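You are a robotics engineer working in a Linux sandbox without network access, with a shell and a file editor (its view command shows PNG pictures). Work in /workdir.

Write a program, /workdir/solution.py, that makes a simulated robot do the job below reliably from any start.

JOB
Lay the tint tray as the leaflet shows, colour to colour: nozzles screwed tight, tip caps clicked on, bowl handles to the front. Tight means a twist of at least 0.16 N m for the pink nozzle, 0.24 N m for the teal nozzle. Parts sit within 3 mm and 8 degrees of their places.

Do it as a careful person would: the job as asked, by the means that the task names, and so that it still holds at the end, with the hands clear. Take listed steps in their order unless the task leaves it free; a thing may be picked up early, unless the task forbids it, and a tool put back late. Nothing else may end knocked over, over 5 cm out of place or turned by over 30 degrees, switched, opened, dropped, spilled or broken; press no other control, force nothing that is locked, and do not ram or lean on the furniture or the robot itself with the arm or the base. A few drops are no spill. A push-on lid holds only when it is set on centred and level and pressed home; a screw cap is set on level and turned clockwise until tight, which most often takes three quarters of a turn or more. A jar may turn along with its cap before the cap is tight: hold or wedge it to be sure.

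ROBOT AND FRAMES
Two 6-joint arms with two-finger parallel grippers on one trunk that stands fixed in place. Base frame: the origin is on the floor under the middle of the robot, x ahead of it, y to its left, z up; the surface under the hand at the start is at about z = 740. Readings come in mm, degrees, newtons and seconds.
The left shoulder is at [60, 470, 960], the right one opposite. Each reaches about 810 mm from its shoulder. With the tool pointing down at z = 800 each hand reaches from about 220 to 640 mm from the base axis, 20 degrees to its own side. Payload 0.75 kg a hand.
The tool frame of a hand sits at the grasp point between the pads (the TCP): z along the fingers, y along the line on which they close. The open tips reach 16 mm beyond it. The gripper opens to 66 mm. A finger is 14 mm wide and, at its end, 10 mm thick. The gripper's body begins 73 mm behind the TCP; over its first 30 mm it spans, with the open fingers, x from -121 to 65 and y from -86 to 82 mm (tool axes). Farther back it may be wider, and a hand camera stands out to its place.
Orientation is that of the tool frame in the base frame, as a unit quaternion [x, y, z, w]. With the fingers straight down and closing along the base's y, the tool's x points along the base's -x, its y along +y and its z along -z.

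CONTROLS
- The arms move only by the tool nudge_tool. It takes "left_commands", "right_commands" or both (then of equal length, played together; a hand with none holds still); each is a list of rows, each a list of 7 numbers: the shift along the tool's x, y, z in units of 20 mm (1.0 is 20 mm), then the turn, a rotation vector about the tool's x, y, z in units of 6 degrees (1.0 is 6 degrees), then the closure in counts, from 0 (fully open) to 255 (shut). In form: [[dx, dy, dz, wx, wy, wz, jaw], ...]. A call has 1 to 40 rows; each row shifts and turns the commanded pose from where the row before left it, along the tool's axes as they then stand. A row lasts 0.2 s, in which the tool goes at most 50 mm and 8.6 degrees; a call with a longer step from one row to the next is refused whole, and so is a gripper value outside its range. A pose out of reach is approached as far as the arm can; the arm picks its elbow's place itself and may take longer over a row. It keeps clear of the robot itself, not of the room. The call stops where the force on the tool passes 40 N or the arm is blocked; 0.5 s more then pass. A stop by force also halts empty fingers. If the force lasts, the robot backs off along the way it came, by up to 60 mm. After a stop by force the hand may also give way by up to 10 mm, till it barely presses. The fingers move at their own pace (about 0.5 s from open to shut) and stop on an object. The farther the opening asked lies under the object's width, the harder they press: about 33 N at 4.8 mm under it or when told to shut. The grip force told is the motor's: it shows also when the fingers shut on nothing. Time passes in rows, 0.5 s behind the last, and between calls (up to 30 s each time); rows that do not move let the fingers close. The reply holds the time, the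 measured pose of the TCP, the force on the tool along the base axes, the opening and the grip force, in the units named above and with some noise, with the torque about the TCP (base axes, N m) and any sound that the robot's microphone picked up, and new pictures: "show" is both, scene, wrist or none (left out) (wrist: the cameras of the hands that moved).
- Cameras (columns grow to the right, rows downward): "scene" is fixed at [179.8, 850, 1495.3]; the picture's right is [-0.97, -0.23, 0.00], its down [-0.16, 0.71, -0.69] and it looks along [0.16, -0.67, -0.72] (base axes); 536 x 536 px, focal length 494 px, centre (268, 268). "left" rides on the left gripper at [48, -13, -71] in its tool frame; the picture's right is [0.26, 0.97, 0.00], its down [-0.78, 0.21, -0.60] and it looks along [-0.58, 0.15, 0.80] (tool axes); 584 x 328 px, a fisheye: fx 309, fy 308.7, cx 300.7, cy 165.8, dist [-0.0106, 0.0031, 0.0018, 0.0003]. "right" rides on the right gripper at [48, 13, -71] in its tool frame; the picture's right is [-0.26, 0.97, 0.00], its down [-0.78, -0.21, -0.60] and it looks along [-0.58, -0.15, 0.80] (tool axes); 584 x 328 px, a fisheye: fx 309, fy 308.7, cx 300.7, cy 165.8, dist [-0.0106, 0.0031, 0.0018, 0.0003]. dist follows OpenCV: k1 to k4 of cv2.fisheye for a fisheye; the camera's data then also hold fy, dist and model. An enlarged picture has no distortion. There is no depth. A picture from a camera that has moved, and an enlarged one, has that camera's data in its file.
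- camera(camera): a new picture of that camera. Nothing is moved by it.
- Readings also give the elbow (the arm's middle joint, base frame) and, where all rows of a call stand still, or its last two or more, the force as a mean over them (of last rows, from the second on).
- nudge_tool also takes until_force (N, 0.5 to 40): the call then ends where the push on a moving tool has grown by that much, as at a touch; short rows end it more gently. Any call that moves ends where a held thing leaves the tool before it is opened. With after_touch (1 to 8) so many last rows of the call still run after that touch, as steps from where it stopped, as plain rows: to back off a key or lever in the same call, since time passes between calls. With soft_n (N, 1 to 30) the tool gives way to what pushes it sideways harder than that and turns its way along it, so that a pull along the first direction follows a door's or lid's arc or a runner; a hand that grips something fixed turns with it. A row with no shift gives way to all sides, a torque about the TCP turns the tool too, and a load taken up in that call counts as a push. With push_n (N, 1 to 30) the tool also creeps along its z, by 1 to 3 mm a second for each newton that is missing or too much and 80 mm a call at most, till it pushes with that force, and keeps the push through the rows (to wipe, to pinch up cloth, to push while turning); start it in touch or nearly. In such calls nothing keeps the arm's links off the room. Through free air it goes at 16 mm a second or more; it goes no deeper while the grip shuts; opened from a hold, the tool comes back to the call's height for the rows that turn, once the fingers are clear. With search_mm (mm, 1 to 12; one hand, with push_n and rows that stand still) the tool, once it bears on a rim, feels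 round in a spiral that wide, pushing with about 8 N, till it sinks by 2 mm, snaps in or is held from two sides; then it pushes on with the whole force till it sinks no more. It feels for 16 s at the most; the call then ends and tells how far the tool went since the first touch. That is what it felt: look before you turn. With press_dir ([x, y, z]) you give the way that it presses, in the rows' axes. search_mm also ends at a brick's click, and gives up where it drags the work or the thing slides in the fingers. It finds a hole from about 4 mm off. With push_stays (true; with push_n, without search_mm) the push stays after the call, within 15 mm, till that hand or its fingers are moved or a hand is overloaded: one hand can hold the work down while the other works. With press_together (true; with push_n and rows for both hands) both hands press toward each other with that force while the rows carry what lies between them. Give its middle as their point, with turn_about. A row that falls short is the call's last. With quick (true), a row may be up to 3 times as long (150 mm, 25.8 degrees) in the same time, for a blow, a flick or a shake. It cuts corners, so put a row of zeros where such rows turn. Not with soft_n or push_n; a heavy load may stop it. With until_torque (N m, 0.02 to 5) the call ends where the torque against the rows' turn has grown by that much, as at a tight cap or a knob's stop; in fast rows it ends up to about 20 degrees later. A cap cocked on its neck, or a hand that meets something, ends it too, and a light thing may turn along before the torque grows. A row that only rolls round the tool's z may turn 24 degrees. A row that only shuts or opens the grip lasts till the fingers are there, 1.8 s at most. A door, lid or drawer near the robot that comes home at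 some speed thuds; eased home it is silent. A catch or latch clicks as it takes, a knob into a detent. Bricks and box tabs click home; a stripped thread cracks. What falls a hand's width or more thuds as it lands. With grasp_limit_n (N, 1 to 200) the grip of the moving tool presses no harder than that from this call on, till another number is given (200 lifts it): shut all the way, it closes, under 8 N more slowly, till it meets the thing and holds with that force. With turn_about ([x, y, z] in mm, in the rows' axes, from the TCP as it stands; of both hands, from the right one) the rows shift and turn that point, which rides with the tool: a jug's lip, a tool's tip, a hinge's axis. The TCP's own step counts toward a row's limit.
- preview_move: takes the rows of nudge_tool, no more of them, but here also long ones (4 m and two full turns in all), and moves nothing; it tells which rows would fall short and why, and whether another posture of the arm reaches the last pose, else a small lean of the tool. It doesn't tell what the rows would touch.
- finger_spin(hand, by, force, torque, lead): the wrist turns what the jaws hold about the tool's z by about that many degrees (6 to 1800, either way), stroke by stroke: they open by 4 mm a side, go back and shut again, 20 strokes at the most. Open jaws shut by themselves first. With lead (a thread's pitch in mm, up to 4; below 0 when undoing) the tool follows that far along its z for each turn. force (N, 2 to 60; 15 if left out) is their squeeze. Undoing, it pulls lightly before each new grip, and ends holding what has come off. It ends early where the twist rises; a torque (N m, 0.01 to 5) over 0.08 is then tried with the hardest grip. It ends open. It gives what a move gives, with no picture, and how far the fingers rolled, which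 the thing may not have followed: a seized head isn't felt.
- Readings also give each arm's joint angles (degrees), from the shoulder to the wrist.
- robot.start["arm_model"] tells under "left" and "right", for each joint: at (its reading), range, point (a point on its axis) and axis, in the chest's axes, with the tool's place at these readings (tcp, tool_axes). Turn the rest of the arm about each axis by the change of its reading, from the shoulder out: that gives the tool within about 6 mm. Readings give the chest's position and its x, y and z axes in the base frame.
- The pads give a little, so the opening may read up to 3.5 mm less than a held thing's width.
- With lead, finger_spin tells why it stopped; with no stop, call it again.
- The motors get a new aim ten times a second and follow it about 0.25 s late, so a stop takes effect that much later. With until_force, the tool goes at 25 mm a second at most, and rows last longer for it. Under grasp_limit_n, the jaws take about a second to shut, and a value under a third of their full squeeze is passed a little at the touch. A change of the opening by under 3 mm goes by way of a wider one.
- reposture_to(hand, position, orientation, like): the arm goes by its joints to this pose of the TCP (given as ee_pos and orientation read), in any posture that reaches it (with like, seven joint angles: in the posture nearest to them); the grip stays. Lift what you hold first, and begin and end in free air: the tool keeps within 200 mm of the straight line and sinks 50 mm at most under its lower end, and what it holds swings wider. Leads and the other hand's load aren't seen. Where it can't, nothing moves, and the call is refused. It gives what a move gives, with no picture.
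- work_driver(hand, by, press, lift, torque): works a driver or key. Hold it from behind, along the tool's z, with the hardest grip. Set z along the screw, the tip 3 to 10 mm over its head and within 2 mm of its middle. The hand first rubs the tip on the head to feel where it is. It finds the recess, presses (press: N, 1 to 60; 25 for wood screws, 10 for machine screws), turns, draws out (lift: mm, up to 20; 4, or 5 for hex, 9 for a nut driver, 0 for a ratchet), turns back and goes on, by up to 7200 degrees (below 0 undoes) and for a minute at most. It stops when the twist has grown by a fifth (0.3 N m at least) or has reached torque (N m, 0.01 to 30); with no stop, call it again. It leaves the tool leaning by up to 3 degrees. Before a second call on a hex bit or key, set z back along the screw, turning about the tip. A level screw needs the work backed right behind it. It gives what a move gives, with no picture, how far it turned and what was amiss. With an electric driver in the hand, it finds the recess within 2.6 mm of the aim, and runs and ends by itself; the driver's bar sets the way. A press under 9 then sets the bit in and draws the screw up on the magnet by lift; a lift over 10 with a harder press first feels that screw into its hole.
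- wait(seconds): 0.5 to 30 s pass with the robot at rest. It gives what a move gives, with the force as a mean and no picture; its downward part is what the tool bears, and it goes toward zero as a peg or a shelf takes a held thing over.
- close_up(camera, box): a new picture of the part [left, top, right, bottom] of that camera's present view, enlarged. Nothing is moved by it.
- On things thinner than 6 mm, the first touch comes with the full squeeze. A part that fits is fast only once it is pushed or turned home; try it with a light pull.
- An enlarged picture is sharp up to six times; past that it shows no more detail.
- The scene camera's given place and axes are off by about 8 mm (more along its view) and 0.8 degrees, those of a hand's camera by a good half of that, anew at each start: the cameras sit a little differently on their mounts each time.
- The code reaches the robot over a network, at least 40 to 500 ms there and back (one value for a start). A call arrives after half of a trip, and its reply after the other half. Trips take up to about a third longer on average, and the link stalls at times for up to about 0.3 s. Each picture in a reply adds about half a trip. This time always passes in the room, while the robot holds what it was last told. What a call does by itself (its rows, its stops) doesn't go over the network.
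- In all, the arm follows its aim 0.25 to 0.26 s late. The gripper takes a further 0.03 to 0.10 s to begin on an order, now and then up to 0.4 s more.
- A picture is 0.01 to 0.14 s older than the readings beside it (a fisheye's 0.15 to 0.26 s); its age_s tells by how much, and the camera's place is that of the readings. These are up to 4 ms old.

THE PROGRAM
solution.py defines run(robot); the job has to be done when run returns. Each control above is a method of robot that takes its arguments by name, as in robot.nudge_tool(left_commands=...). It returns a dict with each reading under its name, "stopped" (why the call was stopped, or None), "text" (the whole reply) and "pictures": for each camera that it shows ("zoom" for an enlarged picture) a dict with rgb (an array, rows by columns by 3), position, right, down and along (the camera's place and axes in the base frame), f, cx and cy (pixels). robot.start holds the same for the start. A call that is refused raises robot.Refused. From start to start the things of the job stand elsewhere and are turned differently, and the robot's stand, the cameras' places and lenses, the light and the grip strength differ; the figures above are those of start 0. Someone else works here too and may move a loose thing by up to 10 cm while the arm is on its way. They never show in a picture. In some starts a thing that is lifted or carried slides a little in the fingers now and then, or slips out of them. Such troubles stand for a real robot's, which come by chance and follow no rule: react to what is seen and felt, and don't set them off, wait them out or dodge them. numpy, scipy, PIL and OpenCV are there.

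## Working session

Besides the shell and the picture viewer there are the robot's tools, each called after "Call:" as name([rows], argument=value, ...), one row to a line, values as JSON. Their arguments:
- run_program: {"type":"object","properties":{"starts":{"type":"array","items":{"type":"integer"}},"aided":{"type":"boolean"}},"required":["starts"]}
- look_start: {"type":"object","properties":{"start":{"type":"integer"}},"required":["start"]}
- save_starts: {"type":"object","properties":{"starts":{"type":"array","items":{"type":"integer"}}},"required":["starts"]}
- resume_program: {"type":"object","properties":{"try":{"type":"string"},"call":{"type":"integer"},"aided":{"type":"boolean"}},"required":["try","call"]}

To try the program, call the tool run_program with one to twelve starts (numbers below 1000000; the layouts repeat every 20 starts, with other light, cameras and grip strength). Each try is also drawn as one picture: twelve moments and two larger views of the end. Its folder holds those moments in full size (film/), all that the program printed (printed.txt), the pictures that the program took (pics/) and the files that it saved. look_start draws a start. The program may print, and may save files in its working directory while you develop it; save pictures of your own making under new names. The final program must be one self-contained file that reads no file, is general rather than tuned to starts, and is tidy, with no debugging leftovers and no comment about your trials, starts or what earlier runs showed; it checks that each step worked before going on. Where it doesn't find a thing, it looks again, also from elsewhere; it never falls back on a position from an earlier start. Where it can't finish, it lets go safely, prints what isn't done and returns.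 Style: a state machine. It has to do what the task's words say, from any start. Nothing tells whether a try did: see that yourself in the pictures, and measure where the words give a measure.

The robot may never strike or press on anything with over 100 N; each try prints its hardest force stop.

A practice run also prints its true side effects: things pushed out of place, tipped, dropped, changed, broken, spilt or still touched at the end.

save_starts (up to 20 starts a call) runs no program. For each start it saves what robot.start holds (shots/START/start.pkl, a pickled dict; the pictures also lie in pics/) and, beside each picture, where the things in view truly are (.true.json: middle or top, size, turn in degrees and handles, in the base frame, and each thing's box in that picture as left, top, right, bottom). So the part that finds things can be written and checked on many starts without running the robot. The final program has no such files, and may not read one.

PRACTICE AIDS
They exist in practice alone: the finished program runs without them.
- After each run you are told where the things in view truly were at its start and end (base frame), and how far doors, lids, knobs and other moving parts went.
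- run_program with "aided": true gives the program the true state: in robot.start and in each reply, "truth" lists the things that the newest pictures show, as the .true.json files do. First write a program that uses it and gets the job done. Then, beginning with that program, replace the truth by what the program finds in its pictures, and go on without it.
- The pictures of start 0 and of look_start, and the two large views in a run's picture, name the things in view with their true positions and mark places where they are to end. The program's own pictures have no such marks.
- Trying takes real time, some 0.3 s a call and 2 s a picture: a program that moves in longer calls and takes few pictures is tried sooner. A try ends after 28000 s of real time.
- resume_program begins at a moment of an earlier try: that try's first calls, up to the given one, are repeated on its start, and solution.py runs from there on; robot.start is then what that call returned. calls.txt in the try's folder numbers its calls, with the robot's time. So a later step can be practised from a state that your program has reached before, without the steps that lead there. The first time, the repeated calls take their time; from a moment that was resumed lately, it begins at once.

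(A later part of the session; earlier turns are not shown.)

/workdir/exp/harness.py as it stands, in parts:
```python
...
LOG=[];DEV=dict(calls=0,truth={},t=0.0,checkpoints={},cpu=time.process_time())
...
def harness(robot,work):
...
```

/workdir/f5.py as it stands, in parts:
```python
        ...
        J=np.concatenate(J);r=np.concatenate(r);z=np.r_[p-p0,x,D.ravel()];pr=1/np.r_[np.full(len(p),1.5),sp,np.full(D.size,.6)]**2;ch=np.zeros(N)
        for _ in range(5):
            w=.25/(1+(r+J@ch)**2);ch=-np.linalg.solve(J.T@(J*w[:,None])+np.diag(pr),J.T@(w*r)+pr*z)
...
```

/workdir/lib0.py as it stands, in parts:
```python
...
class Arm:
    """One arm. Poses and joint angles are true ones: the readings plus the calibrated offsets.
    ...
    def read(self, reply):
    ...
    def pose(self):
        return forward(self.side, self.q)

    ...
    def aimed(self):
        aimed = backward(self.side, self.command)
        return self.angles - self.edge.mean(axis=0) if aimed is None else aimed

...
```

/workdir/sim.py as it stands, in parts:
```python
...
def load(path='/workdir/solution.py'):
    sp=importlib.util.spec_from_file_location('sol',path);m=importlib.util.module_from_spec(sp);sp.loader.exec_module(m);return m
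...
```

```bash
cd /workdir; cat src/h_sight.py src/i_skills.py; cat exp/harness.py exp/common.py exp/x1.py exp/x3.py bld.py
```

```text
# ---------------------------------------------------------------- looking at things

LIMB = [block(PLAIN, (-42, 42), (-42, 42), (-30, 330))]
TRAY_CORNERS = np.array([[x, y, z] for x in (-82, 92) for y in (-150, 150) for z in (FLOOR, 40)])


def along(start, end):
    """A pose at `start` whose z points to `end`."""
    z = unit(end - start)
    y = unit(np.cross(UP, z))
    return frame(np.c_[np.cross(y, z), y, z], start)


@functools.lru_cache(maxsize=None)
def hand_pieces(side, gap):
    return hand_shape(side, gap)


class Sight:
    """Measures where things are, with the hand cameras."""

    def __init__(self, room):
        self.room = room

    def blockers(self, view, subject, postures=None):
        """All else that the view shows, as patches."""
        found = []
        for thing in self.room.things():
            if thing is not subject:
                found += patches(view, thing.pose, thing.pieces, 1.0 * view.scale_at(thing.centre()))
        for arm in self.room.arms:
            elbow, wrist, pose = links(arm.side, (postures or {}).get(arm.side, arm.q))
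            hand = hand_pieces(arm.side, float(round(arm.gap)))
            found += patches(view, pose, hand[:2] if view.side == arm.side else hand, 1.5 * view.scale_at(pose[:3, 3]))
            if view.side != arm.side:
                found += patches(view, along(SHOULDER[arm.side], elbow), LIMB) + patches(view, along(elbow, wrist), LIMB)
        return found

    def freedom(self, thing, off):
        """The axes in which a thing may be out of its believed pose by about `off`, and how far in each."""
        if thing.grip is not None:
            tool = thing.pose @ invert(thing.grip)
            return tool @ shift(4, 0, 10), [off, 0.5, off, 1.5 * off, 2.5 * off, off]
        spin = 0.0 if thing.kind in (BOTTLE, NOZZLE, CAP) else 2.0 * off
        if thing.seated:
            return thing.pose, [off, off, off / 2, off / 2, off / 2, 2 * spin]
        level = shift(*thing.centre()) @ turn(z=heading(thing.pose[:3, 2]))
        if abs(thing.pose[2, 2]) < 0.7:
            return level, [off, off, 1.2, {TUBE: 8.0, BRUSH: 3.0}.get(thing.kind, 0.0), 1.5, 2.0 * off]
        return level, [off, off, 1.0, 0.5, 0.5, spin / 4 if thing is self.room.tray else spin]

    def fit(self, thing, views, off=2.5):
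        about, spread = self.freedom(thing, off)
        first = float(np.clip(2.0 * off * max(view.scale_at(thing.centre()) for view in views), 8, 36))
        reaches = np.geomspace(first, 3.0, 5).round().tolist() + [3.0]
        return Fit(views, thing.pieces, thing.pose, spread, about, [self.blockers(view, thing) for view in views], reaches)

    def refit(self, thing, views, off=2.5):
        """Moves the thing's believed pose onto what the views show; returns the fit, or None if it isn't there."""
        fit = self.fit(thing, views, off)
        if fit.count < 20 or fit.support < 0.45:
            return None
        if thing.grip is not None:
            thing.grip = thing.grip @ invert(thing.pose) @ fit.pose
        self.room.move(thing, fit.pose)
        return fit

    def check_grip(self, part, view):
        """Tells whether the part is still in the fingers, and follows it where it has slid in them."""
        loose = self.fit(part, [view], 2.5)
        slid = norm(carry(loose.pose, part.middle) - part.centre()) > 2.5 or angle_between(loose.pose[:3, 2], part.pose[:3, 2]) > 5
        return self.refit(part, [view], 2.5 if slid else 0.25) is not None

    def viewpoints(self, arm, target, distances, leans, aside=0.0):
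        """Free postures from which the arm's camera has the target in sight, clear of its fingers."""
        router = Router(self.room, arm)
        ray = unit(arm.mount[:3, :3] @ [aside, -0.15, 1.0])
        for distance, lean, yaw in itertools.product(distances, leans, range(0, 360, 20)):
            pose = pointing((0, 0, 0), yaw, lean)
            pose[:3, 3] = target - pose[:3, :3] @ (arm.mount[:3, 3] + ray * distance)
            q = posture(arm.side, pose)
            if q is not None and strain(q) < 1.5 and router.passes([q], 25.0, CRUISE):
                yield q

    def sight_tray(self, arm, reach):
        """Looks at the tray and keeps its pose as the hand camera sees it; tells whether it was seen well."""
        tray = self.room.tray
        view = arm.look(carry(tray.pose, TRAY_CORNERS))
        rough = match_roughly(view, tray.pose, tray.pieces, reach)
        fit = Fit([view], tray.pieces, rough, [30, 30, 30, 10, 10, 10], about=view.pose, reaches=(14, 10, 7, 4, 3, 3))
        if fit.support < 0.5 or fit.count < 120:
            return False
        doubt = np.linalg.inv(fit.information[:6, :6] + 1e-6 * np.eye(6)) + np.diag([0.3] * 3 + [0.06] * 3) ** 2
        arm.sightings.append((arm.angles, invert(view.pose) @ fit.pose, np.linalg.cholesky(np.linalg.inv(doubt)).T))
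        return True

    def calibrate(self):
        """Fits the joints' offsets, the cameras' mounts and the tray's pose to all sightings of the tray."""
        arms, guess = self.room.arms, self.room.tray.pose
        spread = np.r_[np.tile([3, 2, 2, 5, 3, 4, 4, 4, 4, 0.3, 0.3, 0.3], len(arms)), 30, 30, 10]

        def tray_at(x):
            return shift(*guess[:2, 3] + x[-3:-1], TABLE) @ turn(z=heading(guess[:3, 0]) + x[-1])

        def misses(x):
            found = [x / spread]
            for k, arm in enumerate(arms):
                mount = arm.given_mount @ step(x[12 * k + 6:12 * k + 12])
                for angles, seen, weight in arm.sightings:
                    camera = forward(arm.side, angles + x[12 * k:12 * k + 6]) @ mount
                    found.append(weight @ step_of(invert(camera) @ tray_at(x) @ invert(seen)))
            return np.concatenate(found)

        x = least_squares(misses, np.zeros(len(spread)), loss="soft_l1", f_scale=2.0, x_scale=spread).x
        for k, arm in enumerate(arms):
            arm.offset = x[12 * k:12 * k + 6]
            arm.mount = arm.given_mount @ step(x[12 * k + 6:12 * k + 12])
        self.room.tray.pose = tray_at(x)


def spread_out(items, count, key):
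    """So many of the items, as unlike each other as may be."""
    keys, chosen = np.array([key(item) for item in items]), [0]
    while len(chosen) < min(count, len(items)):
        chosen.append(int(cdist(keys, keys[chosen]).min(axis=1).argmax()))
    return [items[k] for k in chosen] if items else []


# ---------------------------------------------------------------- handling the parts


class Hands:
    """The skills: each one checks its own work and raises Trouble where it did not work out."""

    def __init__(self, room, sight):
        self.room, self.sight = room, sight

    def park(self, arm):
        if np.abs(arm.q - arm.home).max() > 6:
            arm.travel(arm.home)

    def go(self, arm, pose):
        q = backward(arm.side, pose)
        if q is None or (q < JOINT_LOW - 1.5).any() or (q > JOINT_HIGH + 1.5).any():
            raise Trouble("the %s arm can't reach there" % arm.side)
        arm.travel(q)

    def pick(self, part, leg):
        arm, grip, planned = leg.arm, leg.grip, part.centre()

        def tool():
            return part.pose @ turn(z=leg.angle) @ grip.pose

        def aim_anew(off):
            if not self.sight.refit(part, [arm.look(part.points())], off):
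                raise Trouble("the %s is not where it was" % part.name)
            if norm(part.centre() - planned) > 10:
                raise Trouble("the %s has moved" % part.name)

        arm.opening = opening(grip)
        self.go(arm, tool() @ shift(z=-BACK_OFF))
        aim_anew(3.0)
        arm.steer(tool() @ shift(z=-8), pace=14, across=2.0)
        aim_anew(1.5)
        arm.steer(tool())
        note('miss', arm.settle(tool(), along=1.2), DEV.pop('it', 0))
        arm.set_fingers(0.0, grasp_limit_n=part.kind.force)
        note('gap', arm.gap, arm.reply[arm.side + '_finger_force'], 'part in tool', step_of(invert(arm.pose) @ tool()))
        if not grip.width - 5 < arm.gap < grip.width + 4:
            raise Trouble("the fingers did not close on the %s" % part.name)
        part.grip = invert(arm.pose) @ part.pose
        part.grip[1, 3] -= (invert(arm.pose) @ tool())[1, 3]
        arm.load, part.seated = part, False
        arm.steer(shift(z=leg.start.lift) @ arm.pose, pace=16, across=2.0)
        if not self.sight.check_grip(part, arm.look(part.points())):
            raise Trouble("the %s is not in the hand" % part.name)

    def bring(self, part, leg):
        """Brings the held part to just over its place and returns the tool's pose for each height over that."""
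        arm, tray = leg.arm, self.room.tray
        base = self.room.base_of(part) if leg.end.socketed else tray
        place = invert(base.pose) @ leg.end.pose @ turn(z=leg.spin)

        def tool(height):
            return base.pose @ shift(z=height) @ place @ invert(part.grip)

        sink = part.kind.sink if leg.end.socketed else 0.0
        self.go(arm, tool(leg.end.lift))
        for height, off in ((sink + 10.0, 2.5), (sink + 4.0, 1.0)):
            view = arm.look(np.r_[part.points(), part.points(base.pose @ place)], 220.0)
            if not self.sight.check_grip(part, view):
                raise Trouble("the %s is not in the hand" % part.name)
            self.sight.refit(tray, [view], off)
            if base is not tray:
                self.sight.refit(base, [view], 0.5)
            arm.steer(tool(height), part.grip[:3, 3], pace=12)
            note('miss', arm.settle(tool(height), part.grip[:3, 3], across=off / 2), DEV.pop('it', 0))
        return tool

    def lower(self, arm, tool, sink, force):
        """Lets the held part down into its place; returns how far over it the part came to rest."""
        foot = arm.load.grip[:3, 3]
        if sink > 16 and arm.bear_down(tool(sink - 5.0), foot, force) > 2.5:
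            return -arm.miss(tool(0.0), foot)[2]
        return arm.bear_down(tool(-6.0), foot, force, *((6.0, 2.5) if sink > 16 else (3.0, 0.8))) - 6.0

    def place(self, part, leg):
        arm = leg.arm
        tool = self.bring(part, leg)
        note('height', self.lower(arm, tool, part.kind.sink if leg.end.socketed else 0.0, 5.0))
        pose = tool(0.0) @ part.grip
        self.release(arm, leg.grip)
        part.pose, part.seated = pose, leg.end.socketed
        view = arm.look(part.points(), 220.0)
        self.sight.refit(self.room.tray, [view], 1.5)
        self.sight.refit(part, [view], 1.0)

    def release(self, arm, grip):
        before = arm.pose
        arm.relax()
        note('relaxed', arm.pose[:3, 3] - before[:3, 3])
        arm.set_fingers(opening(grip))
        note('opened', arm.pose[:3, 3] - before[:3, 3])
        arm.load.grip = arm.load = None
        arm.steer(arm.pose @ shift(z=-BACK_OFF), pace=16, across=2.5)


# ================================================================ DEV HARNESS
import pickle, time, base64, zlib, traceback, builtins
np.set_printoptions(precision=2,suppress=True,linewidth=190)
LOG=[];DEV=dict(calls=0,truth={},t=0.0,checkpoints={},cpu=time.process_time())
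NOTES=[]
def note(*a): NOTES.append(' '.join(['[%d %.0fs]'%(DEV['calls'],DEV['t'])]+[('%.2f'%v if isinstance(v,(float,np.floating)) else str(v)) for v in a]))
class Logged:
    def __init__(s,robot):
        s.r=robot;s.Refused=robot.Refused;s.start=dict(robot.start);s._truth(robot.start)
    def _truth(s,r):
        if r.get('truth'):
            for t in r['truth']: DEV['truth'][t['name']]=dict(t,call=DEV['calls'])
    def __getattr__(s,name):
        def call(**k):
            DEV['calls']+=1
            r=getattr(s.r,name)(**k);s._truth(r);DEV['t']=r.get('time_s',DEV['t'])
            e=dict(tag='call',n=DEV['calls'],name=name,args={a:b for a,b in k.items() if 'commands' not in a},reply={a:b for a,b in r.items() if a not in('pictures','truth','text')})
            extra=[l for l in r['text'].split('\n') if l.strip() and not l.startswith(('left_','right_','time_s','chest')) and 'joints allow a turn' not in l and name!='close_up']
            if extra: e['extra']=extra;note('   text:',' | '.join(extra)[:400])
            LOG.append(e);return r
        return call
TN={'bottle':'banded bottle','tube':'tint tube','brush':'colour brush','bowl':'colour bowl','nozzle':'nozzle','tip cap':'tip cap'}
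def tname(p): return p.name[:5]+TN[p.kind.name] if p.kind else {'tray':'tint tray'}.get(p.name,p.name)
def tpose(n,t):
    c=np.array(t['centre'],float)
    if 'tube' in n: return shift(*c)@turn(z=t['yaw']-90)@turn(y=95)@shift(z=-60)
    if 'colour brush' in n: return shift(c[0],c[1],753.5)@turn(z=t['yaw']+(90 if 'pink' in n else -90))@turn(y=90)@shift(z=-95)
    if 'bowl' in n: return shift(c[0],c[1],740)@turn(z=t['yaw'])@shift(x=-14.5)
    if 'tray' in n or 'rest' in n: return shift(c[0],c[1],740)@turn(z=t['yaw']+90)
    return shift(c[0],c[1],740)
def versus(thing):
    t=DEV['truth'].get(tname(thing))
    if not t or DEV['calls']-t['call']>0 or thing.pose is None: return ''
    mid=thing.centre() if thing.name!='tray' else carry(thing.pose,[0,0,26])
    return 'err %s tilt true %s mine %.1f'%(mid-np.array(t['centre']),t.get('tilt'),angle_between(thing.pose[:3,2],UP))
_look=Arm.look
def look(s,*a,**k):
    v=_look(s,*a,**k);v.n=DEV['calls']
    LOG.append(dict(tag='view',n=v.n,side=s.side,png=cv2.imencode('.png',v.rgb)[1].tobytes(),pose=v.pose.copy(),f=v.focal[0],c=v.centre,state=state(s.room),truth={n:t for n,t in DEV['truth'].items() if t['call']==v.n}));return v
Arm.look=look
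_refit=Sight.refit;_fit=Sight.fit
def fit(s,thing,views,*a,**k):
    DEV['fit']=f=_fit(s,thing,views,*a,**k);LOG.append(dict(tag='fit',name=thing.name,views=[getattr(v,'n',None) for v in views],before=thing.pose.copy(),pose=f.pose,count=f.count,support=f.support));return f
def refit(s,thing,views,*a,**k):
    b=thing.pose.copy();r=_refit(s,thing,views,*a,**k);f=DEV['fit']
    note('  fit',thing.name,'OK' if r else 'FAILED','n',f.found,'sup %.2f'%f.support,'moved',carry(f.pose,thing.middle)-carry(b,thing.middle),'%.1fdeg'%norm(turn_of(f.pose@invert(b))),'doubt %.1f'%f.doubt_at([0,0,0]),versus(thing));return r
Sight.fit=fit;Sight.refit=refit
PLAINTYPES=(int,float,bool,str,type(None),np.ndarray,np.floating,np.bool_)
def state(room):
    plain=lambda o,skip:{k:(v.copy() if isinstance(v,np.ndarray) else v) for k,v in vars(o).items() if isinstance(v,PLAINTYPES) and k not in skip}
    return dict(corner=room.corner,things={t.name:plain(t,('skin','middle','kind')) for t in [room.tray,room.rest]+room.parts},
        arms={a.side:dict(plain(a,('load',)),load=a.load and a.load.name) for a in room.arms})
def checkpoint(room,name):
    DEV['checkpoints'][DEV['calls']]=dict(state(room),name=name,lens=DEV['lens'],truth=dict(DEV['truth']),calls=DEV['calls']);note('CHECKPOINT',name)
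def restore(room,c):
    room.corner=c['corner'];by={t.name:t for t in [room.tray,room.rest]+room.parts}
    for n,d in c['things'].items(): vars(by[n]).update(d)
    for a in room.arms:
        vars(a).update(c['arms'][a.side]);a.load=a.load and by[a.load]
def harness(robot,work):
    c=pickle.loads(zlib.decompress(base64.b64decode(RESUME))) if RESUME else None
    r=Logged(robot)
    if c:
        DEV['calls']=c['calls'];DEV['truth']=dict(c['truth']);r.start=dict(c['arms']['left']['reply0'],pictures=c['lens']) if 0 else dict(r.start,pictures=c['lens'])
        if 'left_ee_pos' not in r.start: r.start=dict(r.wait(seconds=0.5),pictures=c['lens'])
    DEV['lens']={s:dict(p,rgb=np.zeros_like(p['rgb'])) for s,p in r.start['pictures'].items()}
    try: work(r,c)
    except Exception as e: note(traceback.format_exc());print('CRASH',repr(e)[:200])
    finally:
        note('END cpu %.0f'%(time.process_time()-DEV['cpu']));open('notes.txt','w').write('\n'.join(NOTES)+'\n');pickle.dump(LOG,open('log.pkl','wb'));pickle.dump(DEV['checkpoints'],open('checkpoints.pkl','wb'))
def setup(robot,c):
    room=Room();room.arms=[Arm(robot,s,room) for s in('left','right')];sight=Sight(room);hands=Hands(room,sight)
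    if c: restore(room,c);return room,sight,hands
    T=DEV['truth'];room.tray.pose=true=tpose('tray',T['tint tray']);tr=room.tray.pose[:2,3]
    room.corner=np.array([180+50*np.round((tr[0]-322)/50),np.round((tr[1]-5)/50)*50-370])
    L,R=room.arms;L.home=posture('left',pointing([200,640,1080],0));R.home=posture('right',pointing([60,-190,1080],90))
    for a in room.arms: a.take_over()
    hands.park(R)
    for a in room.arms:
        qs=list(sight.viewpoints(a,carry(room.tray.pose,[10,0,20]),(270,330,390),(-20,0,20,40)))
        ok=[]
        for q in sorted(spread_out(qs,7,lambda q:q/[20,20,20,30,25,70]),key=lambda q:q[5]):
            a.travel(q);ok.append(sight.sight_tray(a,60))
        note(a.side,len(qs),'viewpoints',ok)
        hands.park(a)
    sight.calibrate();note(room.tray.pose[:3,3]-true[:3,3],L.offset,R.offset)
    for p in room.parts+[room.rest]:
        if tname(p) in T: p.pose=room.tray.pose@invert(true)@tpose(tname(p),T[tname(p)])
        else: note('NO TRUTH',p.name)
    checkpoint(room,'calibrated')
    return room,sight,hands
def legs(room,hands,part):
    way=plan_carrying(room,part)
    note(part.name,[(l.arm.side,part.kind.grips.index(l.grip),l.angle,round(float(l.cost),1)) for l in way])
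    for a in room.arms:
        if a is not way[0].arm: hands.park(a)
    return way
def tr(*names):
    return ' | '.join('%s %s yaw %s tilt %s'%(n,DEV['truth'][n]['centre'],DEV['truth'][n].get('yaw'),DEV['truth'][n].get('tilt')) for n in names if n in DEV['truth'] and DEV['truth'][n]['call']==DEV['calls'])
def run(robot): harness(robot,work)
def work(robot,c):
    room,sight,hands=setup(robot,c)
    for part in room.parts[:3]:
        while not part.seated:
            leg=legs(room,hands,part)[0]
            hands.pick(part,leg)
            if part.kind is NOZZLE and leg.end.socketed:
                checkpoint(room,'nozzle picked');tool=hands.bring(part,leg);checkpoint(room,'nozzle over')
                note('height',hands.lower(part,tool,14,5.0));v=leg.arm.look(part.points(),150);note(tr('pink nozzle','pink banded bottle'),leg.arm.q)
                checkpoint(room,'nozzle on');return
            hands.place(part,leg);checkpoint(room,part.name+' placed')
def work(robot,c):
    room,sight,hands=setup(robot,c)
    part=room.parts[2];arm=next(a for a in room.arms if a.load);bottle=room.parts[0]
    spin=heading(part.pose[:3,0])-heading(bottle.pose[:3,0])
    tool=lambda h:bottle.pose@shift(z=100+h)@turn(z=spin)@invert(part.grip)
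    ray=unit(np.r_[(part.centre()-(arm.pose@arm.mount)[:3,3])[:2],0])
    for d in(0,1.2,2.4,-1.2,.6,1.8):
        t=lambda h:shift(*ray*d)@tool(h)
        arm.settle(t(17),part.grip[:3,3],across=0.5)
        h=hands.lower(arm,t,14,5.0);v=arm.look(part.points(),120)
        note('TRY',d,'height',h,'off',(part.pose[:3,3]-room.seat_of(part)[:3,3])[:2],tr('pink nozzle','pink banded bottle'))
        if h<9: break
        arm.relax();arm.steer(t(18),part.grip[:3,3],pace=10)
    checkpoint(room,'nozzle on')
    grip=part.grip;foot=grip[:3,3];centre=room.seat_of(part)[:3,3]
    def at(a,z): return shift(centre[0],centre[1],z)@turn(z=a)@invert(grip)
    a0=heading(part.pose[:3,0]);sp=room.space(arm,[part,bottle])
    ok=[a for a in range(-90,91,5) if (q:=posture(arm.side,at(a0+a,part.pose[2,3]))) is not None and sp.clearance(q,42)>3];note('range',ok)
    hi,lo=min(max(ok),35),max(min(ok),-35);a=0
    for stroke in range(14):
        while a>lo:
            a=max(a-12,lo);z=carry(arm.pose,foot)[2]
            qs=[backward(arm.side,blend(arm.pose,at(a0+a,z),k/3)) for k in(1,2,3)]
            arm.follow(qs,free=False,extra=arm.pressure(-UP*4))
            note('   turn',a,-arm.miss(at(a0+a,centre[2]),foot),'twist',arm.twist,arm.reply[arm.side+'_ft_torque'])
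            if abs(arm.twist)>0.4: break
        v=arm.look(part.points(),120);note('STROKE',stroke,tr('pink nozzle','pink banded bottle'))
        if abs(arm.twist)>0.4: break
        z=carry(arm.pose,foot)[2]
        arm.relax();arm.set_fingers(42);arm.load=None;a=hi
        arm.follow([backward(arm.side,at(a0+b,z)) for b in np.linspace(lo,hi,9)[1:]]);note('back',arm.settle(at(a0+a,z),foot,along=1.2),DEV.pop('it',0))
        arm.set_fingers(0,grasp_limit_n=30);arm.load=part;note('gap',arm.gap)
    arm.relax();arm.set_fingers(42);arm.load=None;v=arm.look(part.points(),120);note(tr('pink nozzle','pink banded bottle'))
"""bld.py EXP [RUN CALL]: builds solution.py from src + harness + exp, optionally with a checkpoint"""
import sys,glob,pickle,zlib,base64
src=''.join(open(f).read().rstrip('\n')+'\n\n\n' for f in sorted(glob.glob('/workdir/src/[a-z]_*.py')))
open('/workdir/lib0.py','w').write(src)
if sys.argv[1]=='final': open('/workdir/solution.py','w').write(src.rstrip('\n')+'\n');sys.exit()
res=''
if len(sys.argv)>2:
    C=pickle.load(open(f'/workdir/runs/{sys.argv[2]}/checkpoints.pkl','rb'))
    if len(sys.argv)==3: [print(k,c['name']) for k,c in C.items()];sys.exit()
    res=base64.b64encode(zlib.compress(pickle.dumps(C[int(sys.argv[3])]))).decode()
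out=src+open('/workdir/exp/harness.py').read()+'RESUME=%r\n'%res+open('/workdir/exp/common.py').read()+open(f'/workdir/exp/{sys.argv[1]}.py').read()
compile(out,'solution.py','exec');open('/workdir/solution.py','w').write(out)
```

```bash
cd /workdir; python bld.py x3 016_start2 171; tail -30 runs/016_start2/notes.txt | cut -c1-220
```

```text
[288 404s]    bear 1.00 [414.35  94.93 870.43] [1.4, 3.5, 9.4]
[289 404s] TRY 2 0 height 5.96 off [2.34 2.51] pink nozzle [415.0, 94.0, 878.0] yaw -42.0 tilt 0 | pink banded bottle [414.0, 94.0, 804.0] yaw -100.0 tilt 0
[295 409s]   fit pink nozzle OK n [34] sup 0.83 moved [0.   0.05 0.06] 0.0deg doubt 0.3 err [ 0.83  2.02 -0.87] tilt true 1 mine 0.9
[295 409s]   fit tray OK n [166] sup 0.91 moved [0.41 0.29 0.19] 0.0deg doubt 0.6 err [ 0.31  2.06 -0.59] tilt true 0 mine 0.5
[295 409s]   fit pink bottle FAILED n [1] sup 0.04 moved [-0.04  0.05  0.  ] 0.0deg doubt 0.7 err [ -0.11   2.66 -16.15] tilt true 1 mine 0.7
[308 424s] short 0.12 17
[310 426s]    bear 0.40 [411.13  93.23 870.68] [1.4, 1.3, 9.1]
[311 427s]    bear 0.70 [411.03  93.82 870.75] [3.1, 5.7, 8.1]
[312 429s]    bear 1.00 [410.95  93.81 870.75] [10.7, 15.8, 12.1]
[313 429s] TRY -2 0 height 6.15 off [-1.47  0.81] pink nozzle [411.0, 93.0, 879.0] yaw -42.0 tilt 1 | pink banded bottle [412.0, 94.0, 804.0] yaw -100.0 tilt 1
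[320 435s]   fit pink nozzle OK n [34] sup 0.83 moved [-0.07  0.04  0.03] 0.0deg doubt 0.3 err [ 1.04  2.1  -1.27] tilt true 1 mine 0.9
[320 435s]   fit tray OK n [172] sup 0.91 moved [-0.33  0.06 -0.21] 0.0deg doubt 0.6 err [-0.02  2.12 -0.8 ] tilt true 0 mine 0.5
[320 435s]   fit pink bottle FAILED n [1] sup 0.04 moved [-0.09  0.12  0.  ] 0.0deg doubt 0.7 err [  1.54   2.73 -14.35] tilt true 1 mine 0.7
[326 442s] short -3.04 11
[328 445s]    bear 0.40 [413.    95.25 870.21] [10.5, 16.1, 10.1]
[329 446s]    bear 0.70 [412.93  95.23 870.21] [10.3, 15.6, 11.9]
[330 447s]    bear 1.00 [412.73  95.23 870.19] [11.1, 17.1, 11.3]
[331 447s] TRY 0 2 height 5.82 off [0.68 2.14] pink nozzle [413.0, 95.0, 878.0] yaw -42.0 tilt 0 | pink banded bottle [413.0, 95.0, 804.0] yaw -100.0 tilt 0
[338 454s]   fit pink nozzle OK n [34] sup 0.83 moved [0.   0.01 0.05] 0.1deg doubt 0.3 err [ 0.61  1.99 -0.77] tilt true 0 mine 0.9
[338 454s]   fit tray OK n [168] sup 0.90 moved [ 0.04 -0.07  0.49] 0.1deg doubt 0.6 err [ 0.02  2.05 -0.32] tilt true 0 mine 0.5
[338 454s]   fit pink bottle FAILED n [1] sup 0.03 moved [-0.06  0.01 -0.01] 0.0deg doubt 0.7 err [  1.64   1.59 -15.9 ] tilt true 0 mine 0.7
[348 466s] short -1.29 15
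[350 468s]    bear 0.40 [413.2   92.32 870.63] [10.0, 14.5, 10.6]
[351 470s]    bear 0.70 [413.45  92.69 870.54] [10.5, 15.4, 10.8]
[352 471s]    bear 1.00 [413.05  92.88 870.53] [2.4, 4.9, 9.4]
[353 471s] TRY 0 -2 height 5.79 off [0.81 0.34] pink nozzle [413.0, 92.0, 879.0] yaw -42.0 tilt 1 | pink banded bottle [414.0, 94.0, 804.0] yaw -100.0 tilt 1
[359 476s]   fit pink nozzle OK n [32] sup 0.84 moved [ 0.06 -0.04  0.03] 0.0deg doubt 0.4 err [ 0.96  2.28 -0.95] tilt true 2 mine 1.2
[359 476s]   fit tray OK n [175] sup 0.93 moved [-0.13  0.27 -0.35] 0.1deg doubt 0.6 err [-0.11  2.33 -0.66] tilt true 0 mine 0.5
[359 476s]   fit pink bottle FAILED n [1] sup 0.04 moved [ 0.09 -0.11 -0.  ] 0.0deg doubt 0.7 err [  0.47   3.95 -14.26] tilt true 2 mine 0.7
[359 476s] END cpu 10
```

Call:
resume_program(try="016_start2", call=171, aided=true)

```text
start 2: the program ran to its end; ended at 642 s after 242 calls; force stops 0; side effects: none; picture: runs/017_start2/film.png
truly, at the start (base frame, mm): tint tray middle [353.0, 56.0, 766.0], turned -88.0 degrees; pink colour bowl middle [538.0, 395.0, 766.0], turned -15.0 degrees; pink banded bottle middle [594.0, -240.0, 797.0], turned 135.0 degrees; pink tint tube middle [287.0, -200.0, 750.0], turned 15.0 degrees; pink colour brush middle [543.0, 132.0, 753.0], turned 170.0 degrees; teal colour bowl middle [350.0, 356.0, 766.0], turned 30.0 degrees; teal banded bottle middle [543.0, -64.0, 797.0], turned 90.0 degrees; teal tint tube middle [373.0, -198.0, 750.0], turned 3.0 degrees; teal colour brush middle [590.0, 93.0, 753.0], turned 170.0 degrees; pink nozzle middle [569.0, -128.0, 765.0], turned -122.0 degrees; pink tip cap middle [464.0, -188.0, 749.0], turned 100.0 degrees; teal nozzle middle [503.0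, -142.0, 765.0], turned 171.0 degrees; teal tip cap middle [528.0, -192.0, 749.0], turned -59.0 degrees; brush rest middle [567.0, 112.0, 745.0], turned -100.0 degrees
truly, at the end (base frame, mm): tint tray middle [353.0, 56.0, 766.0], turned -88.0 degrees; pink colour bowl middle [538.0, 395.0, 766.0], turned -15.0 degrees; pink banded bottle middle [413.0, 94.0, 804.0], turned 11.0 degrees; pink tint tube middle [287.0, -200.0, 750.0], turned 15.0 degrees; pink colour brush middle [543.0, 132.0, 753.0], turned 170.0 degrees; teal colour bowl middle [350.0, 356.0, 766.0], turned 30.0 degrees; teal banded bottle middle [416.0, 22.0, 804.0], turned 104.0 degrees; teal tint tube middle [373.0, -198.0, 750.0], turned 3.0 degrees; teal colour brush middle [590.0, 93.0, 753.0], turned 170.0 degrees; pink nozzle middle [413.0, 94.0, 873.0], turned 92.0 degrees; teal nozzle middle [503.0, -142.0, 765.0], turned 171.0 degrees; brush rest middle [567.0, 112.0, 745.0], turned -100.0 degrees; pink mailer right front ear middle [305.0, 712.0, 741.0], turned to -0.0 degrees (shut 90.0, open 0.0); tint tray leaflet middle [778.0, 179.0, 873.0], turned -96.0 degrees; pink mailer right inner wall middle [385.0, 634.0, 741.0], turned to -0.0 degrees (shut 90.0, open 0.0); pink mailer right wall top middle [385.0, 667.0, 741.0], turned to -0.0 degrees (shut 90.0, open 0.0)
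truly, parts that move: pink mailer right front ear turns from 90 (shut) to 0 (open) degrees: -0 at the start, -0 to -0 on the way, -0 at the end; pink mailer right inner wall turns from 90 (shut) to 0 (open) degrees: -0 at the start, -0 to -0 on the way, -0 at the end; pink mailer right wall top turns from 90 (shut) to 0 (open) degrees: -0 at the start, -0 to -0 on the way, -0 at the end
```

```bash
cd /workdir; cut -c1-200 runs/017_start2/notes.txt
```

```text
[180 290s]    bear [ 1.37  1.   21.    0.84 -0.38  0.07] 2.00 [-8.3, -15.9, 1.6]
[181 291s]    bear [-2.2   0.45 21.55  0.2  -0.08  0.23] -11.02 [1.4, 0.9, -3.0]
[182 292s]    bear [-0.25  1.51 19.85  0.58 -0.66  0.07] 2.88 [1.3, 4.0, 6.1]
[183 294s]    bear [ 1.07  0.15 16.4   0.13 -0.76 -0.07] 1.48 [-0.2, 1.9, 4.3]
[184 295s]    bear [ 0.9  -0.74 13.91  0.11 -0.19 -0.26] 1.91 [-4.5, -5.2, 3.7]
[185 296s]    bear [ 0.77 -0.25 13.72 -0.   -0.17  0.1 ] 2.97 [-11.4, -20.0, 4.5]
[186 297s]    bear [ 0.73 -0.06 13.82 -0.04 -0.1   0.18] 3.88 [-2.0, -6.7, 7.7]
[187 298s]    bear [ 0.33  0.43 13.71 -0.03 -0.39  0.27] 5.65 [-9.9, -18.9, 6.4]
[188 298s] TRY 0 height 7.71 off [0.14 0.15] pink nozzle [412.0, 92.0, 879.0] yaw -44.0 tilt 1 | pink banded bottle [413.0, 93.0, 804.0] yaw -101.0 tilt 1
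[188 298s] CHECKPOINT nozzle on
[188 298s] range [-50, -45, -40, -35, -30, -25, -20, -15, -10, -5, 0, 5, 10, 15, 20, 25, 30, 35]
[189 300s]    turn -12 [ 0.2  -0.69  7.8  -0.39 -0.25  0.14] twist 0.01 [0.45, -0.14, 0.1]
[190 302s]    turn -24 [-0.56 -1.51  7.91 -0.32  0.12 -0.08] twist 0.00 [0.36, -0.13, 0.12]
[191 303s]    turn -35 [-1.17 -1.91  8.21 -0.09  0.36 -0.14] twist -0.04 [0.29, -0.13, 0.17]
[192 303s] STROKE 0 pink nozzle [410.0, 90.0, 879.0] yaw -79.0 tilt 2 | pink banded bottle [412.0, 92.0, 805.0] yaw -104.0 tilt 2
[203 320s] back [-0.82 -1.1  -9.58] 24
[204 321s] gap 29.90
[205 323s]    turn 23 [-0.98 -0.29 17.76 -0.63 -1.03  0.32] twist 0.15 [-0.03, 0.47, 0.09]
[206 324s]    turn 11 [-0.15 -0.31 17.67 -0.32 -0.49  0.21] twist 0.12 [-0.15, 0.44, 0.08]
[207 326s]    turn -1 [ 0.2  -0.04 17.84 -0.29 -0.42  0.19] twist 0.08 [0.15, 0.17, 0.04]
[208 328s]    turn -13 [-0.36 -0.29 17.64 -0.48 -0.    0.16] twist -0.00 [0.36, -0.1, 0.1]
[209 329s]    turn -25 [-0.42 -0.38 17.75 -0.3   0.11  0.  ] twist 0.00 [0.31, -0.09, 0.11]
[210 331s]    turn -35 [-0.36 -0.44 17.72 -0.16  0.45  0.14] twist -0.02 [0.22, -0.07, 0.12]
[211 331s] STROKE 1 pink nozzle [412.0, 92.0, 878.0] yaw -149.0 tilt 1 | pink banded bottle [413.0, 93.0, 804.0] yaw -108.0 tilt 1
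[215 339s] back [0.46 0.25 0.76] 1
[216 340s] gap 29.70
[217 342s]    turn 23 [-1.4   0.02 17.68 -0.61 -0.68  0.25] twist 0.14 [0.0, 0.57, 0.15]
[218 344s]    turn 11 [-0.53 -0.01 17.49 -0.36 -0.29  0.43] twist 0.16 [-0.12, 0.52, 0.08]
[219 345s]    turn -1 [-0.5  -0.02 17.55 -0.2  -0.36  0.21] twist 0.12 [0.54, -0.06, -0.01]
[220 347s]    turn -13 [-0.78 -0.52 17.66 -0.17 -0.1   0.07] twist 0.07 [0.15, 0.13, 0.04]
[221 349s]    turn -25 [-0.16 -0.05 17.56 -0.23  0.24  0.04] twist -0.03 [0.34, -0.1, 0.16]
[222 350s]    turn -35 [-0.08 -0.02 17.51 -0.09  0.51 -0.2 ] twist -0.04 [0.29, -0.08, 0.18]
[223 350s] STROKE 2 pink nozzle [413.0, 93.0, 877.0] yaw 140.0 tilt 0 | pink banded bottle [413.0, 93.0, 804.0] yaw -117.0 tilt 0
[226 358s] back [-0.36 -0.02  0.9 ] 0
[227 360s] gap 29.80
[228 361s]    turn 23 [ 0.32 -0.01 16.52 -0.37 -0.7   0.58] twist 0.12 [-0.17, 0.47, 0.11]
[229 363s]    turn 11 [ 0.45 -0.49 16.55 -0.59 -0.59  0.43] twist 0.11 [-0.15, 0.4, 0.06]
[230 365s]    turn -1 [ 0.74 -0.   16.53 -0.52 -0.3   0.3 ] twist 0.05 [-0.22, 0.31, 0.04]
[231 366s]    turn -13 [-0.33 -1.65 16.83 -0.69  0.18  0.11] twist -0.00 [0.31, -0.1, 0.08]
[232 368s]    turn -25 [ 0.8  -0.36 16.67 -0.24  0.09  0.27] twist -0.08 [0.22, -0.16, 0.14]
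[233 370s]    turn -35 [ 1.08 -0.7  16.83  0.    0.38  0.05] twist -0.09 [0.13, -0.14, 0.13]
[234 370s] STROKE 3 pink nozzle [414.0, 92.0, 877.0] yaw 70.0 tilt 1 | pink banded bottle [414.0, 93.0, 804.0] yaw -126.0 tilt 1
[245 386s] back [ -0.36   0.44 -16.06] 8
[246 388s] gap 10.40
[247 390s]    turn 23 [ 0.81 -1.81 38.07 -0.77 -0.98  0.26] twist 0.00 [-0.09, 0.27, 0.14]
[248 391s]    turn 11 [ 1.25 -0.87 37.92 -0.69 -0.85  0.02] twist 0.04 [-0.1, 0.28, 0.08]
[249 393s]    turn -1 [ 0.97 -0.64 38.02 -0.6  -0.64  0.46] twist 0.06 [-0.19, 0.26, 0.01]
[250 394s]    turn -13 [ 0.99 -0.84 38.12 -0.64 -0.03 -0.05] twist -0.00 [0.26, -0.17, 0.03]
[251 396s]    turn -25 [ 0.25  0.6  37.86 -0.16  0.16  0.02] twist -0.04 [0.23, -0.09, 0.12]
[252 398s]    turn -35 [ 0.05  0.83 37.94  0.29  0.49 -0.14] twist -0.05 [0.18, -0.07, 0.14]
[253 398s] STROKE 4 pink nozzle [414.0, 95.0, 876.0] yaw 1.0 tilt 0 | pink banded bottle [414.0, 95.0, 804.0] yaw -136.0 tilt 0
[264 415s] back [-2.04 -0.56  5.76] 8
[265 416s] gap 11.40
[266 418s]    turn 23 [ 1.43 -0.95 31.89 -0.54 -1.16  0.52] twist 0.03 [-0.09, 0.28, 0.12]
[267 420s]    turn 11 [ 0.93 -1.79 31.92 -0.72 -0.92  0.22] twist 0.00 [0.35, -0.13, -0.01]
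[268 422s]    turn -1 [ 1.22 -0.94 31.74 -0.54 -0.31  0.46] twist -0.02 [0.25, -0.1, 0.04]
[269 423s]    turn -13 [ 0.04 -0.84 32.14 -0.58 -0.04  0.19] twist 0.03 [0.36, -0.09, 0.07]
[270 425s]    turn -25 [-0.01 -0.02 32.14 -0.4   0.08  0.04] twist -0.06 [0.18, -0.15, 0.1]
[271 426s]    turn -35 [-0.65 -0.43 32.12 -0.11  0.5  -0.03] twist -0.06 [0.26, -0.16, 0.16]
[272 426s] STROKE 5 pink nozzle [414.0, 93.0, 876.0] yaw -69.0 tilt 1 | pink banded bottle [414.0, 94.0, 804.0] yaw -146.0 tilt 1
[275 434s] back [ 0.03 -0.09  0.04] 0
[276 436s] gap 11.00
[277 437s]    turn 23 [ 0.99  0.04 32.47 -0.54 -1.02  0.06] twist 0.07 [-0.11, 0.44, 0.15]
[278 439s]    turn 11 [ 1.11 -0.19 32.43 -0.76 -0.67  0.31] twist 0.05 [-0.24, 0.34, 0.08]
[279 441s]    turn -1 [ 0.61 -0.17 32.11 -0.6  -0.59  0.28] twist -0.01 [0.2, -0.02, 0.06]
[280 442s]    turn -13 [ 0.73 -0.47 32.52 -0.67 -0.04  0.03] twist 0.00 [0.34, -0.14, 0.07]
[281 444s]    turn -25 [ 0.23  0.02 32.35 -0.26  0.01  0.05] twist -0.10 [0.27, -0.19, 0.18]
[282 446s]    turn -35 [-0.32  0.28 32.61 -0.06  0.14  0.07] twist -0.19 [-0.15, -0.15, 0.1]
[283 446s] STROKE 6 pink nozzle [414.0, 94.0, 875.0] yaw -139.0 tilt 0 | pink banded bottle [414.0, 95.0, 804.0] yaw -160.0 tilt 0
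[294 462s] back [ 0.66  1.72 -2.41] 8
[295 464s] gap 10.10
[296 466s]    turn 23 [ 0.37 -3.25 34.33 -1.27 -0.56  0.04] twist 0.09 [0.21, 0.19, 0.01]
[297 467s]    turn 11 [ 0.34 -2.52 34.33 -0.91 -0.47  0.28] twist 0.06 [-0.15, 0.3, 0.06]
[298 469s]    turn -1 [-0.02 -2.2  34.21 -0.76 -0.27  0.19] twist 0.03 [-0.23, 0.26, 0.03]
[299 470s]    turn -13 [-0.25 -0.82 34.33 -0.49 -0.08 -0.06] twist 0.03 [0.31, -0.04, 0.07]
[300 472s]    turn -25 [-0.93 -0.5  34.37 -0.06  0.19  0.01] twist -0.05 [0.21, -0.07, 0.13]
[301 474s]    turn -35 [-1.8  -0.08 34.32 -0.    0.64 -0.1 ] twist -0.01 [0.32, -0.12, 0.15]
[302 474s] STROKE 7 pink nozzle [414.0, 94.0, 875.0] yaw 151.0 tilt 0 | pink banded bottle [414.0, 94.0, 804.0] yaw -171.0 tilt 0
[313 490s] back [1.65 0.62 3.37] 8
[314 491s] gap 11.70
[315 493s]    turn 23 [ 0.75 -1.57 30.75 -0.95 -0.99  0.32] twist 0.08 [-0.15, 0.38, 0.11]
[316 495s]    turn 11 [ 1.06 -1.6  30.95 -0.82 -0.49  0.6 ] twist 0.01 [-0.19, 0.23, 0.08]
[317 496s]    turn -1 [ 0.55 -1.87 31.03 -0.61 -0.35  0.33] twist -0.00 [-0.21, 0.24, 0.06]
[318 498s]    turn -13 [ 0.57 -1.29 30.94 -0.29 -0.27 -0.04] twist 0.01 [0.07, 0.0, 0.02]
[319 500s]    turn -25 [ 0.5  -0.56 30.86 -0.16  0.15 -0.02] twist -0.03 [0.26, -0.11, 0.12]
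[320 501s]    turn -35 [ 0.45 -0.09 30.63  0.03  0.53 -0.12] twist -0.07 [0.24, -0.16, 0.16]
[321 501s] STROKE 8 pink nozzle [414.0, 93.0, 874.0] yaw 82.0 tilt 0 | pink banded bottle [414.0, 94.0, 804.0] yaw -180.0 tilt 0
[326 511s] back [0.   0.52 0.73] 2
[327 513s] gap 11.40
[328 514s]    turn 23 [ 1.06 -1.77 30.15 -0.95 -0.99  0.31] twist 0.04 [-0.18, 0.37, 0.14]
[329 516s]    turn 11 [ 1.22 -1.45 30.02 -0.94 -0.67  0.38] twist 0.02 [-0.17, 0.25, 0.08]
[330 518s]    turn -1 [ 0.81 -1.23 29.9  -0.77 -0.57  0.36] twist 0.04 [-0.09, 0.22, 0.04]
[331 519s]    turn -13 [-0.08 -1.2  30.02 -0.74  0.04  0.13] twist 0.02 [0.3, -0.13, 0.04]
[332 521s]    turn -25 [ 0.1  -0.26 30.16 -0.19  0.14  0.08] twist -0.04 [0.31, -0.2, 0.12]
[333 523s]    turn -35 [-0.2   0.07 30.2  -0.03  0.41 -0.26] twist -0.03 [0.21, -0.08, 0.13]
[334 523s] STROKE 9 pink nozzle [414.0, 94.0, 874.0] yaw 13.0 tilt 0 | pink banded bottle [414.0, 94.0, 804.0] yaw 166.0 tilt 0
[340 533s] back [-0.42  0.15  0.78] 3
[341 535s] gap 11.20
[342 536s]    turn 23 [ 0.89 -2.59 29.53 -1.01 -1.05  0.2 ] twist 0.04 [0.39, -0.09, -0.07]
[343 538s]    turn 11 [ 1.19 -1.67 29.32 -1.02 -0.6   0.49] twist -0.03 [-0.24, 0.2, 0.1]
[344 540s]    turn -1 [ 0.59 -0.39 29.61 -0.65 -0.5   0.29] twist -0.09 [-0.36, 0.11, 0.05]
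[345 542s]    turn -13 [-0.01 -1.15 29.53 -0.52 -0.1   0.02] twist 0.04 [-0.01, 0.07, -0.02]
[346 543s]    turn -25 [-0.35 -0.06 29.52 -0.45 -0.05 -0.12] twist -0.03 [0.23, -0.07, 0.12]
[347 545s]    turn -35 [-0.55  0.3  29.71  0.08  0.29 -0.12] twist -0.08 [0.22, -0.13, 0.18]
[348 545s] STROKE 10 pink nozzle [414.0, 94.0, 873.0] yaw -57.0 tilt 0 | pink banded bottle [414.0, 94.0, 804.0] yaw 152.0 tilt 0
[359 561s] back [-0.78 -1.56 -3.38] 8
[360 563s] gap 10.70
[361 564s]    turn 23 [ 1.35 -0.17 32.76 -0.92 -0.82  0.31] twist 0.09 [-0.13, 0.36, 0.09]
[362 566s]    turn 11 [ 1.22 -0.89 32.73 -0.76 -0.67  0.3 ] twist -0.03 [0.32, -0.11, 0.03]
[363 568s]    turn -1 [ 0.41 -1.   32.49 -0.69 -0.61  0.1 ] twist -0.00 [-0.26, 0.27, 0.06]
[364 569s]    turn -13 [ 0.78 -0.46 32.72 -0.61 -0.17  0.06] twist -0.02 [0.23, -0.11, 0.06]
[365 571s]    turn -25 [ 1.57  0.63 32.55 -0.25  0.16 -0.17] twist -0.05 [0.23, -0.09, 0.14]
[366 573s]    turn -35 [ 0.62  0.47 32.59 -0.09  0.29 -0.39] twist -0.08 [-0.05, 0.01, 0.07]
[367 573s] STROKE 11 pink nozzle [414.0, 94.0, 873.0] yaw -127.0 tilt 0 | pink banded bottle [414.0, 94.0, 804.0] yaw 138.0 tilt 0
[378 589s] back [ 2.04  0.86 -2.24] 8
[379 590s] gap 10.60
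[380 592s]    turn 23 [ 1.36 -1.83 32.16 -1.18 -0.62  0.54] twist 0.07 [-0.23, 0.37, 0.11]
[381 594s]    turn 11 [ 1.24 -1.32 32.02 -0.85 -0.74  0.28] twist -0.00 [-0.03, 0.16, 0.08]
[382 596s]    turn -1 [ 0.47 -1.18 32.11 -0.65 -0.46  0.14] twist 0.04 [-0.26, 0.33, 0.04]
[383 597s]    turn -13 [ 0.87  0.43 32.61 -0.7   0.1  -0.09] twist -0.03 [0.25, -0.09, 0.09]
[384 599s]    turn -25 [-0.22  0.82 32.55 -0.3   0.11  0.07] twist -0.05 [-0.07, 0.03, 0.04]
[385 600s]    turn -35 [-1.38  1.09 32.49  0.02  0.32 -0.37] twist 0.01 [0.35, -0.11, 0.15]
[386 600s] STROKE 12 pink nozzle [413.0, 95.0, 873.0] yaw 164.0 tilt 0 | pink banded bottle [413.0, 95.0, 804.0] yaw 82.0 tilt 0
[390 608s] back [-0.27 -0.07  0.73] 1
[391 610s] gap 10.90
[392 612s]    turn 23 [ 1.34 -1.28 29.64 -0.95 -0.95  0.16] twist 0.09 [0.3, 0.12, -0.02]
[393 613s]    turn 11 [ 0.88 -1.76 29.7  -0.96 -0.78  0.18] twist 0.04 [-0.22, 0.3, 0.07]
[394 615s]    turn -1 [ 0.85 -1.13 29.9  -0.83 -0.15  0.14] twist 0.03 [0.02, 0.04, -0.01]
[395 617s]    turn -13 [ 0.39 -0.41 29.94 -0.41 -0.08  0.1 ] twist -0.03 [-0.35, 0.24, 0.0]
[396 618s]    turn -25 [-0.25 -0.23 30.04 -0.37 -0.03  0.02] twist -0.08 [0.28, -0.32, 0.11]
[397 620s]    turn -35 [-0.6  -0.3  30.42  0.08  0.44 -0.24] twist -0.08 [0.11, -0.11, 0.12]
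[398 620s] STROKE 13 pink nozzle [414.0, 94.0, 873.0] yaw 94.0 tilt 1 | pink banded bottle [414.0, 94.0, 804.0] yaw 12.0 tilt 1
[409 636s] back [ 0.27 -0.31 -1.23] 8
[410 638s] gap 10.70
[413 641s] pink nozzle [413.0, 94.0, 873.0] yaw 92.0 tilt 0 | pink banded bottle [413.0, 94.0, 804.0] yaw 11.0 tilt 0
[413 641s] END cpu 4
```

```bash
cd /workdir; python - <<'E'
import re
h=open('exp/harness.py').read()
h=h.replace("PLAINTYPES=","""_send=Arm.send
def send(s,goals,**k):
    try: _send(s,goals,**k)
    finally: LOG.append(dict(tag='send',n=DEV['calls'],side=s.side,rows=len(goals),aimed=s.aimed.copy(),angles=s.angles.copy(),edge=s.edge.copy(),lag=s.lag.copy(),pose=s.pose.copy(),gap=s.gap,by=sys._getframe(2).f_code.co_name))
Arm.send=send
PLAINTYPES=""",1).replace("import pickle, time,","import sys, pickle, time,")
open('exp/harness.py','w').write(h)
x=open('exp/x3.py').read().replace('range(14)','range(5)')
open('exp/x3.py','w').write(x)
open('js.py','w').write('''"""js.py RUN FROM TO: joint-level log"""
import sys,pickle,numpy as np
np.set_printoptions(precision=2,suppress=True,linewidth=220,floatmode='fixed',sign=' ')
L=[e for e in pickle.load(open(f'runs/{sys.argv[1]}/log.pkl','rb')) if e['tag']=='send'];p={}
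for e in L:
    b=p.get(e['side']);p[e['side']]=e
    if b and int(sys.argv[2])<=e['n']<=int(sys.argv[3]):
        k=slice(0,int(sys.argv[4]) if len(sys.argv)>4 else 3)
        print(e['n'],e['by'][:7].ljust(7),'dcmd',(e['aimed']-b['aimed'])[k],'dq',(e['angles']-b['angles'])[k],'lag',(e['angles']-e['aimed'])[k],'edges',e['edge'][:,1],e['edge'][:,2],'p',np.round(e['pose'][:3,3],1).tolist())
''')
E
python bld.py x3 016_start2 171
```

```text
(no output)
```

Call:
resume_program(try="016_start2", call=171, aided=true)

```text
start 2: the program ran to its end; ended at 438 s after 113 calls; force stops 0; side effects: none; picture: runs/018_start2/film.png
truly, at the start (base frame, mm): tint tray middle [353.0, 56.0, 766.0], turned -88.0 degrees; pink colour bowl middle [538.0, 395.0, 766.0], turned -15.0 degrees; pink banded bottle middle [594.0, -240.0, 797.0], turned 135.0 degrees; pink tint tube middle [287.0, -200.0, 750.0], turned 15.0 degrees; pink colour brush middle [543.0, 132.0, 753.0], turned 170.0 degrees; teal colour bowl middle [350.0, 356.0, 766.0], turned 30.0 degrees; teal banded bottle middle [543.0, -64.0, 797.0], turned 90.0 degrees; teal tint tube middle [373.0, -198.0, 750.0], turned 3.0 degrees; teal colour brush middle [590.0, 93.0, 753.0], turned 170.0 degrees; pink nozzle middle [569.0, -128.0, 765.0], turned -122.0 degrees; pink tip cap middle [464.0, -188.0, 749.0], turned 100.0 degrees; teal nozzle middle [503.0, -142.0, 765.0], turned 171.0 degrees; teal tip cap middle [528.0, -192.0, 749.0], turned -59.0 degrees; brush rest middle [567.0, 112.0, 745.0], turned -100.0 degrees
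truly, at the end (base frame, mm): tint tray middle [354.0, 60.0, 766.0], turned -87.0 degrees; pink colour bowl middle [538.0, 395.0, 766.0], turned -15.0 degrees; pink banded bottle middle [389.0, 154.0, 783.0], turned -143.0 degrees; pink tint tube middle [287.0, -200.0, 750.0], turned 15.0 degrees; pink colour brush middle [543.0, 132.0, 753.0], turned 170.0 degrees; teal colour bowl middle [350.0, 356.0, 766.0], turned 30.0 degrees; teal banded bottle middle [427.0, 23.0, 808.0], turned 92.0 degrees; teal tint tube middle [373.0, -198.0, 750.0], turned 3.0 degrees; teal colour brush middle [590.0, 93.0, 753.0], turned 170.0 degrees; pink nozzle middle [339.0, 202.0, 759.0], turned -129.0 degrees; pink tip cap middle [464.0, -188.0, 749.0], turned 100.0 degrees; brush rest middle [567.0, 112.0, 745.0], turned -100.0 degrees; tint tray leaflet middle [778.0, 179.0, 873.0], turned -96.0 degrees; pink mailer right front ear middle [305.0, 712.0, 741.0], turned to -0.0 degrees (shut 90.0, open 0.0); pink mailer right inner wall middle [385.0, 634.0, 741.0], turned to -0.0 degrees (shut 90.0, open 0.0); pink mailer right wall top middle [385.0, 667.0, 741.0], turned to -0.0 degrees (shut 90.0, open 0.0)
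truly, parts that move: pink mailer right front ear turns from 90 (shut) to 0 (open) degrees: -0 at the start, -0 to -0 on the way, -0 at the end; pink mailer right inner wall turns from 90 (shut) to 0 (open) degrees: -0 at the start, -0 to -0 on the way, -0 at the end; pink mailer right wall top turns from 90 (shut) to 0 (open) degrees: -0 at the start, -0 to -0 on the way, -0 at the end; pink mailer right outer wall turns from 90 (shut) to 0 (open) degrees: -0 at the start, -0 to -0 on the way, -0 at the end
```

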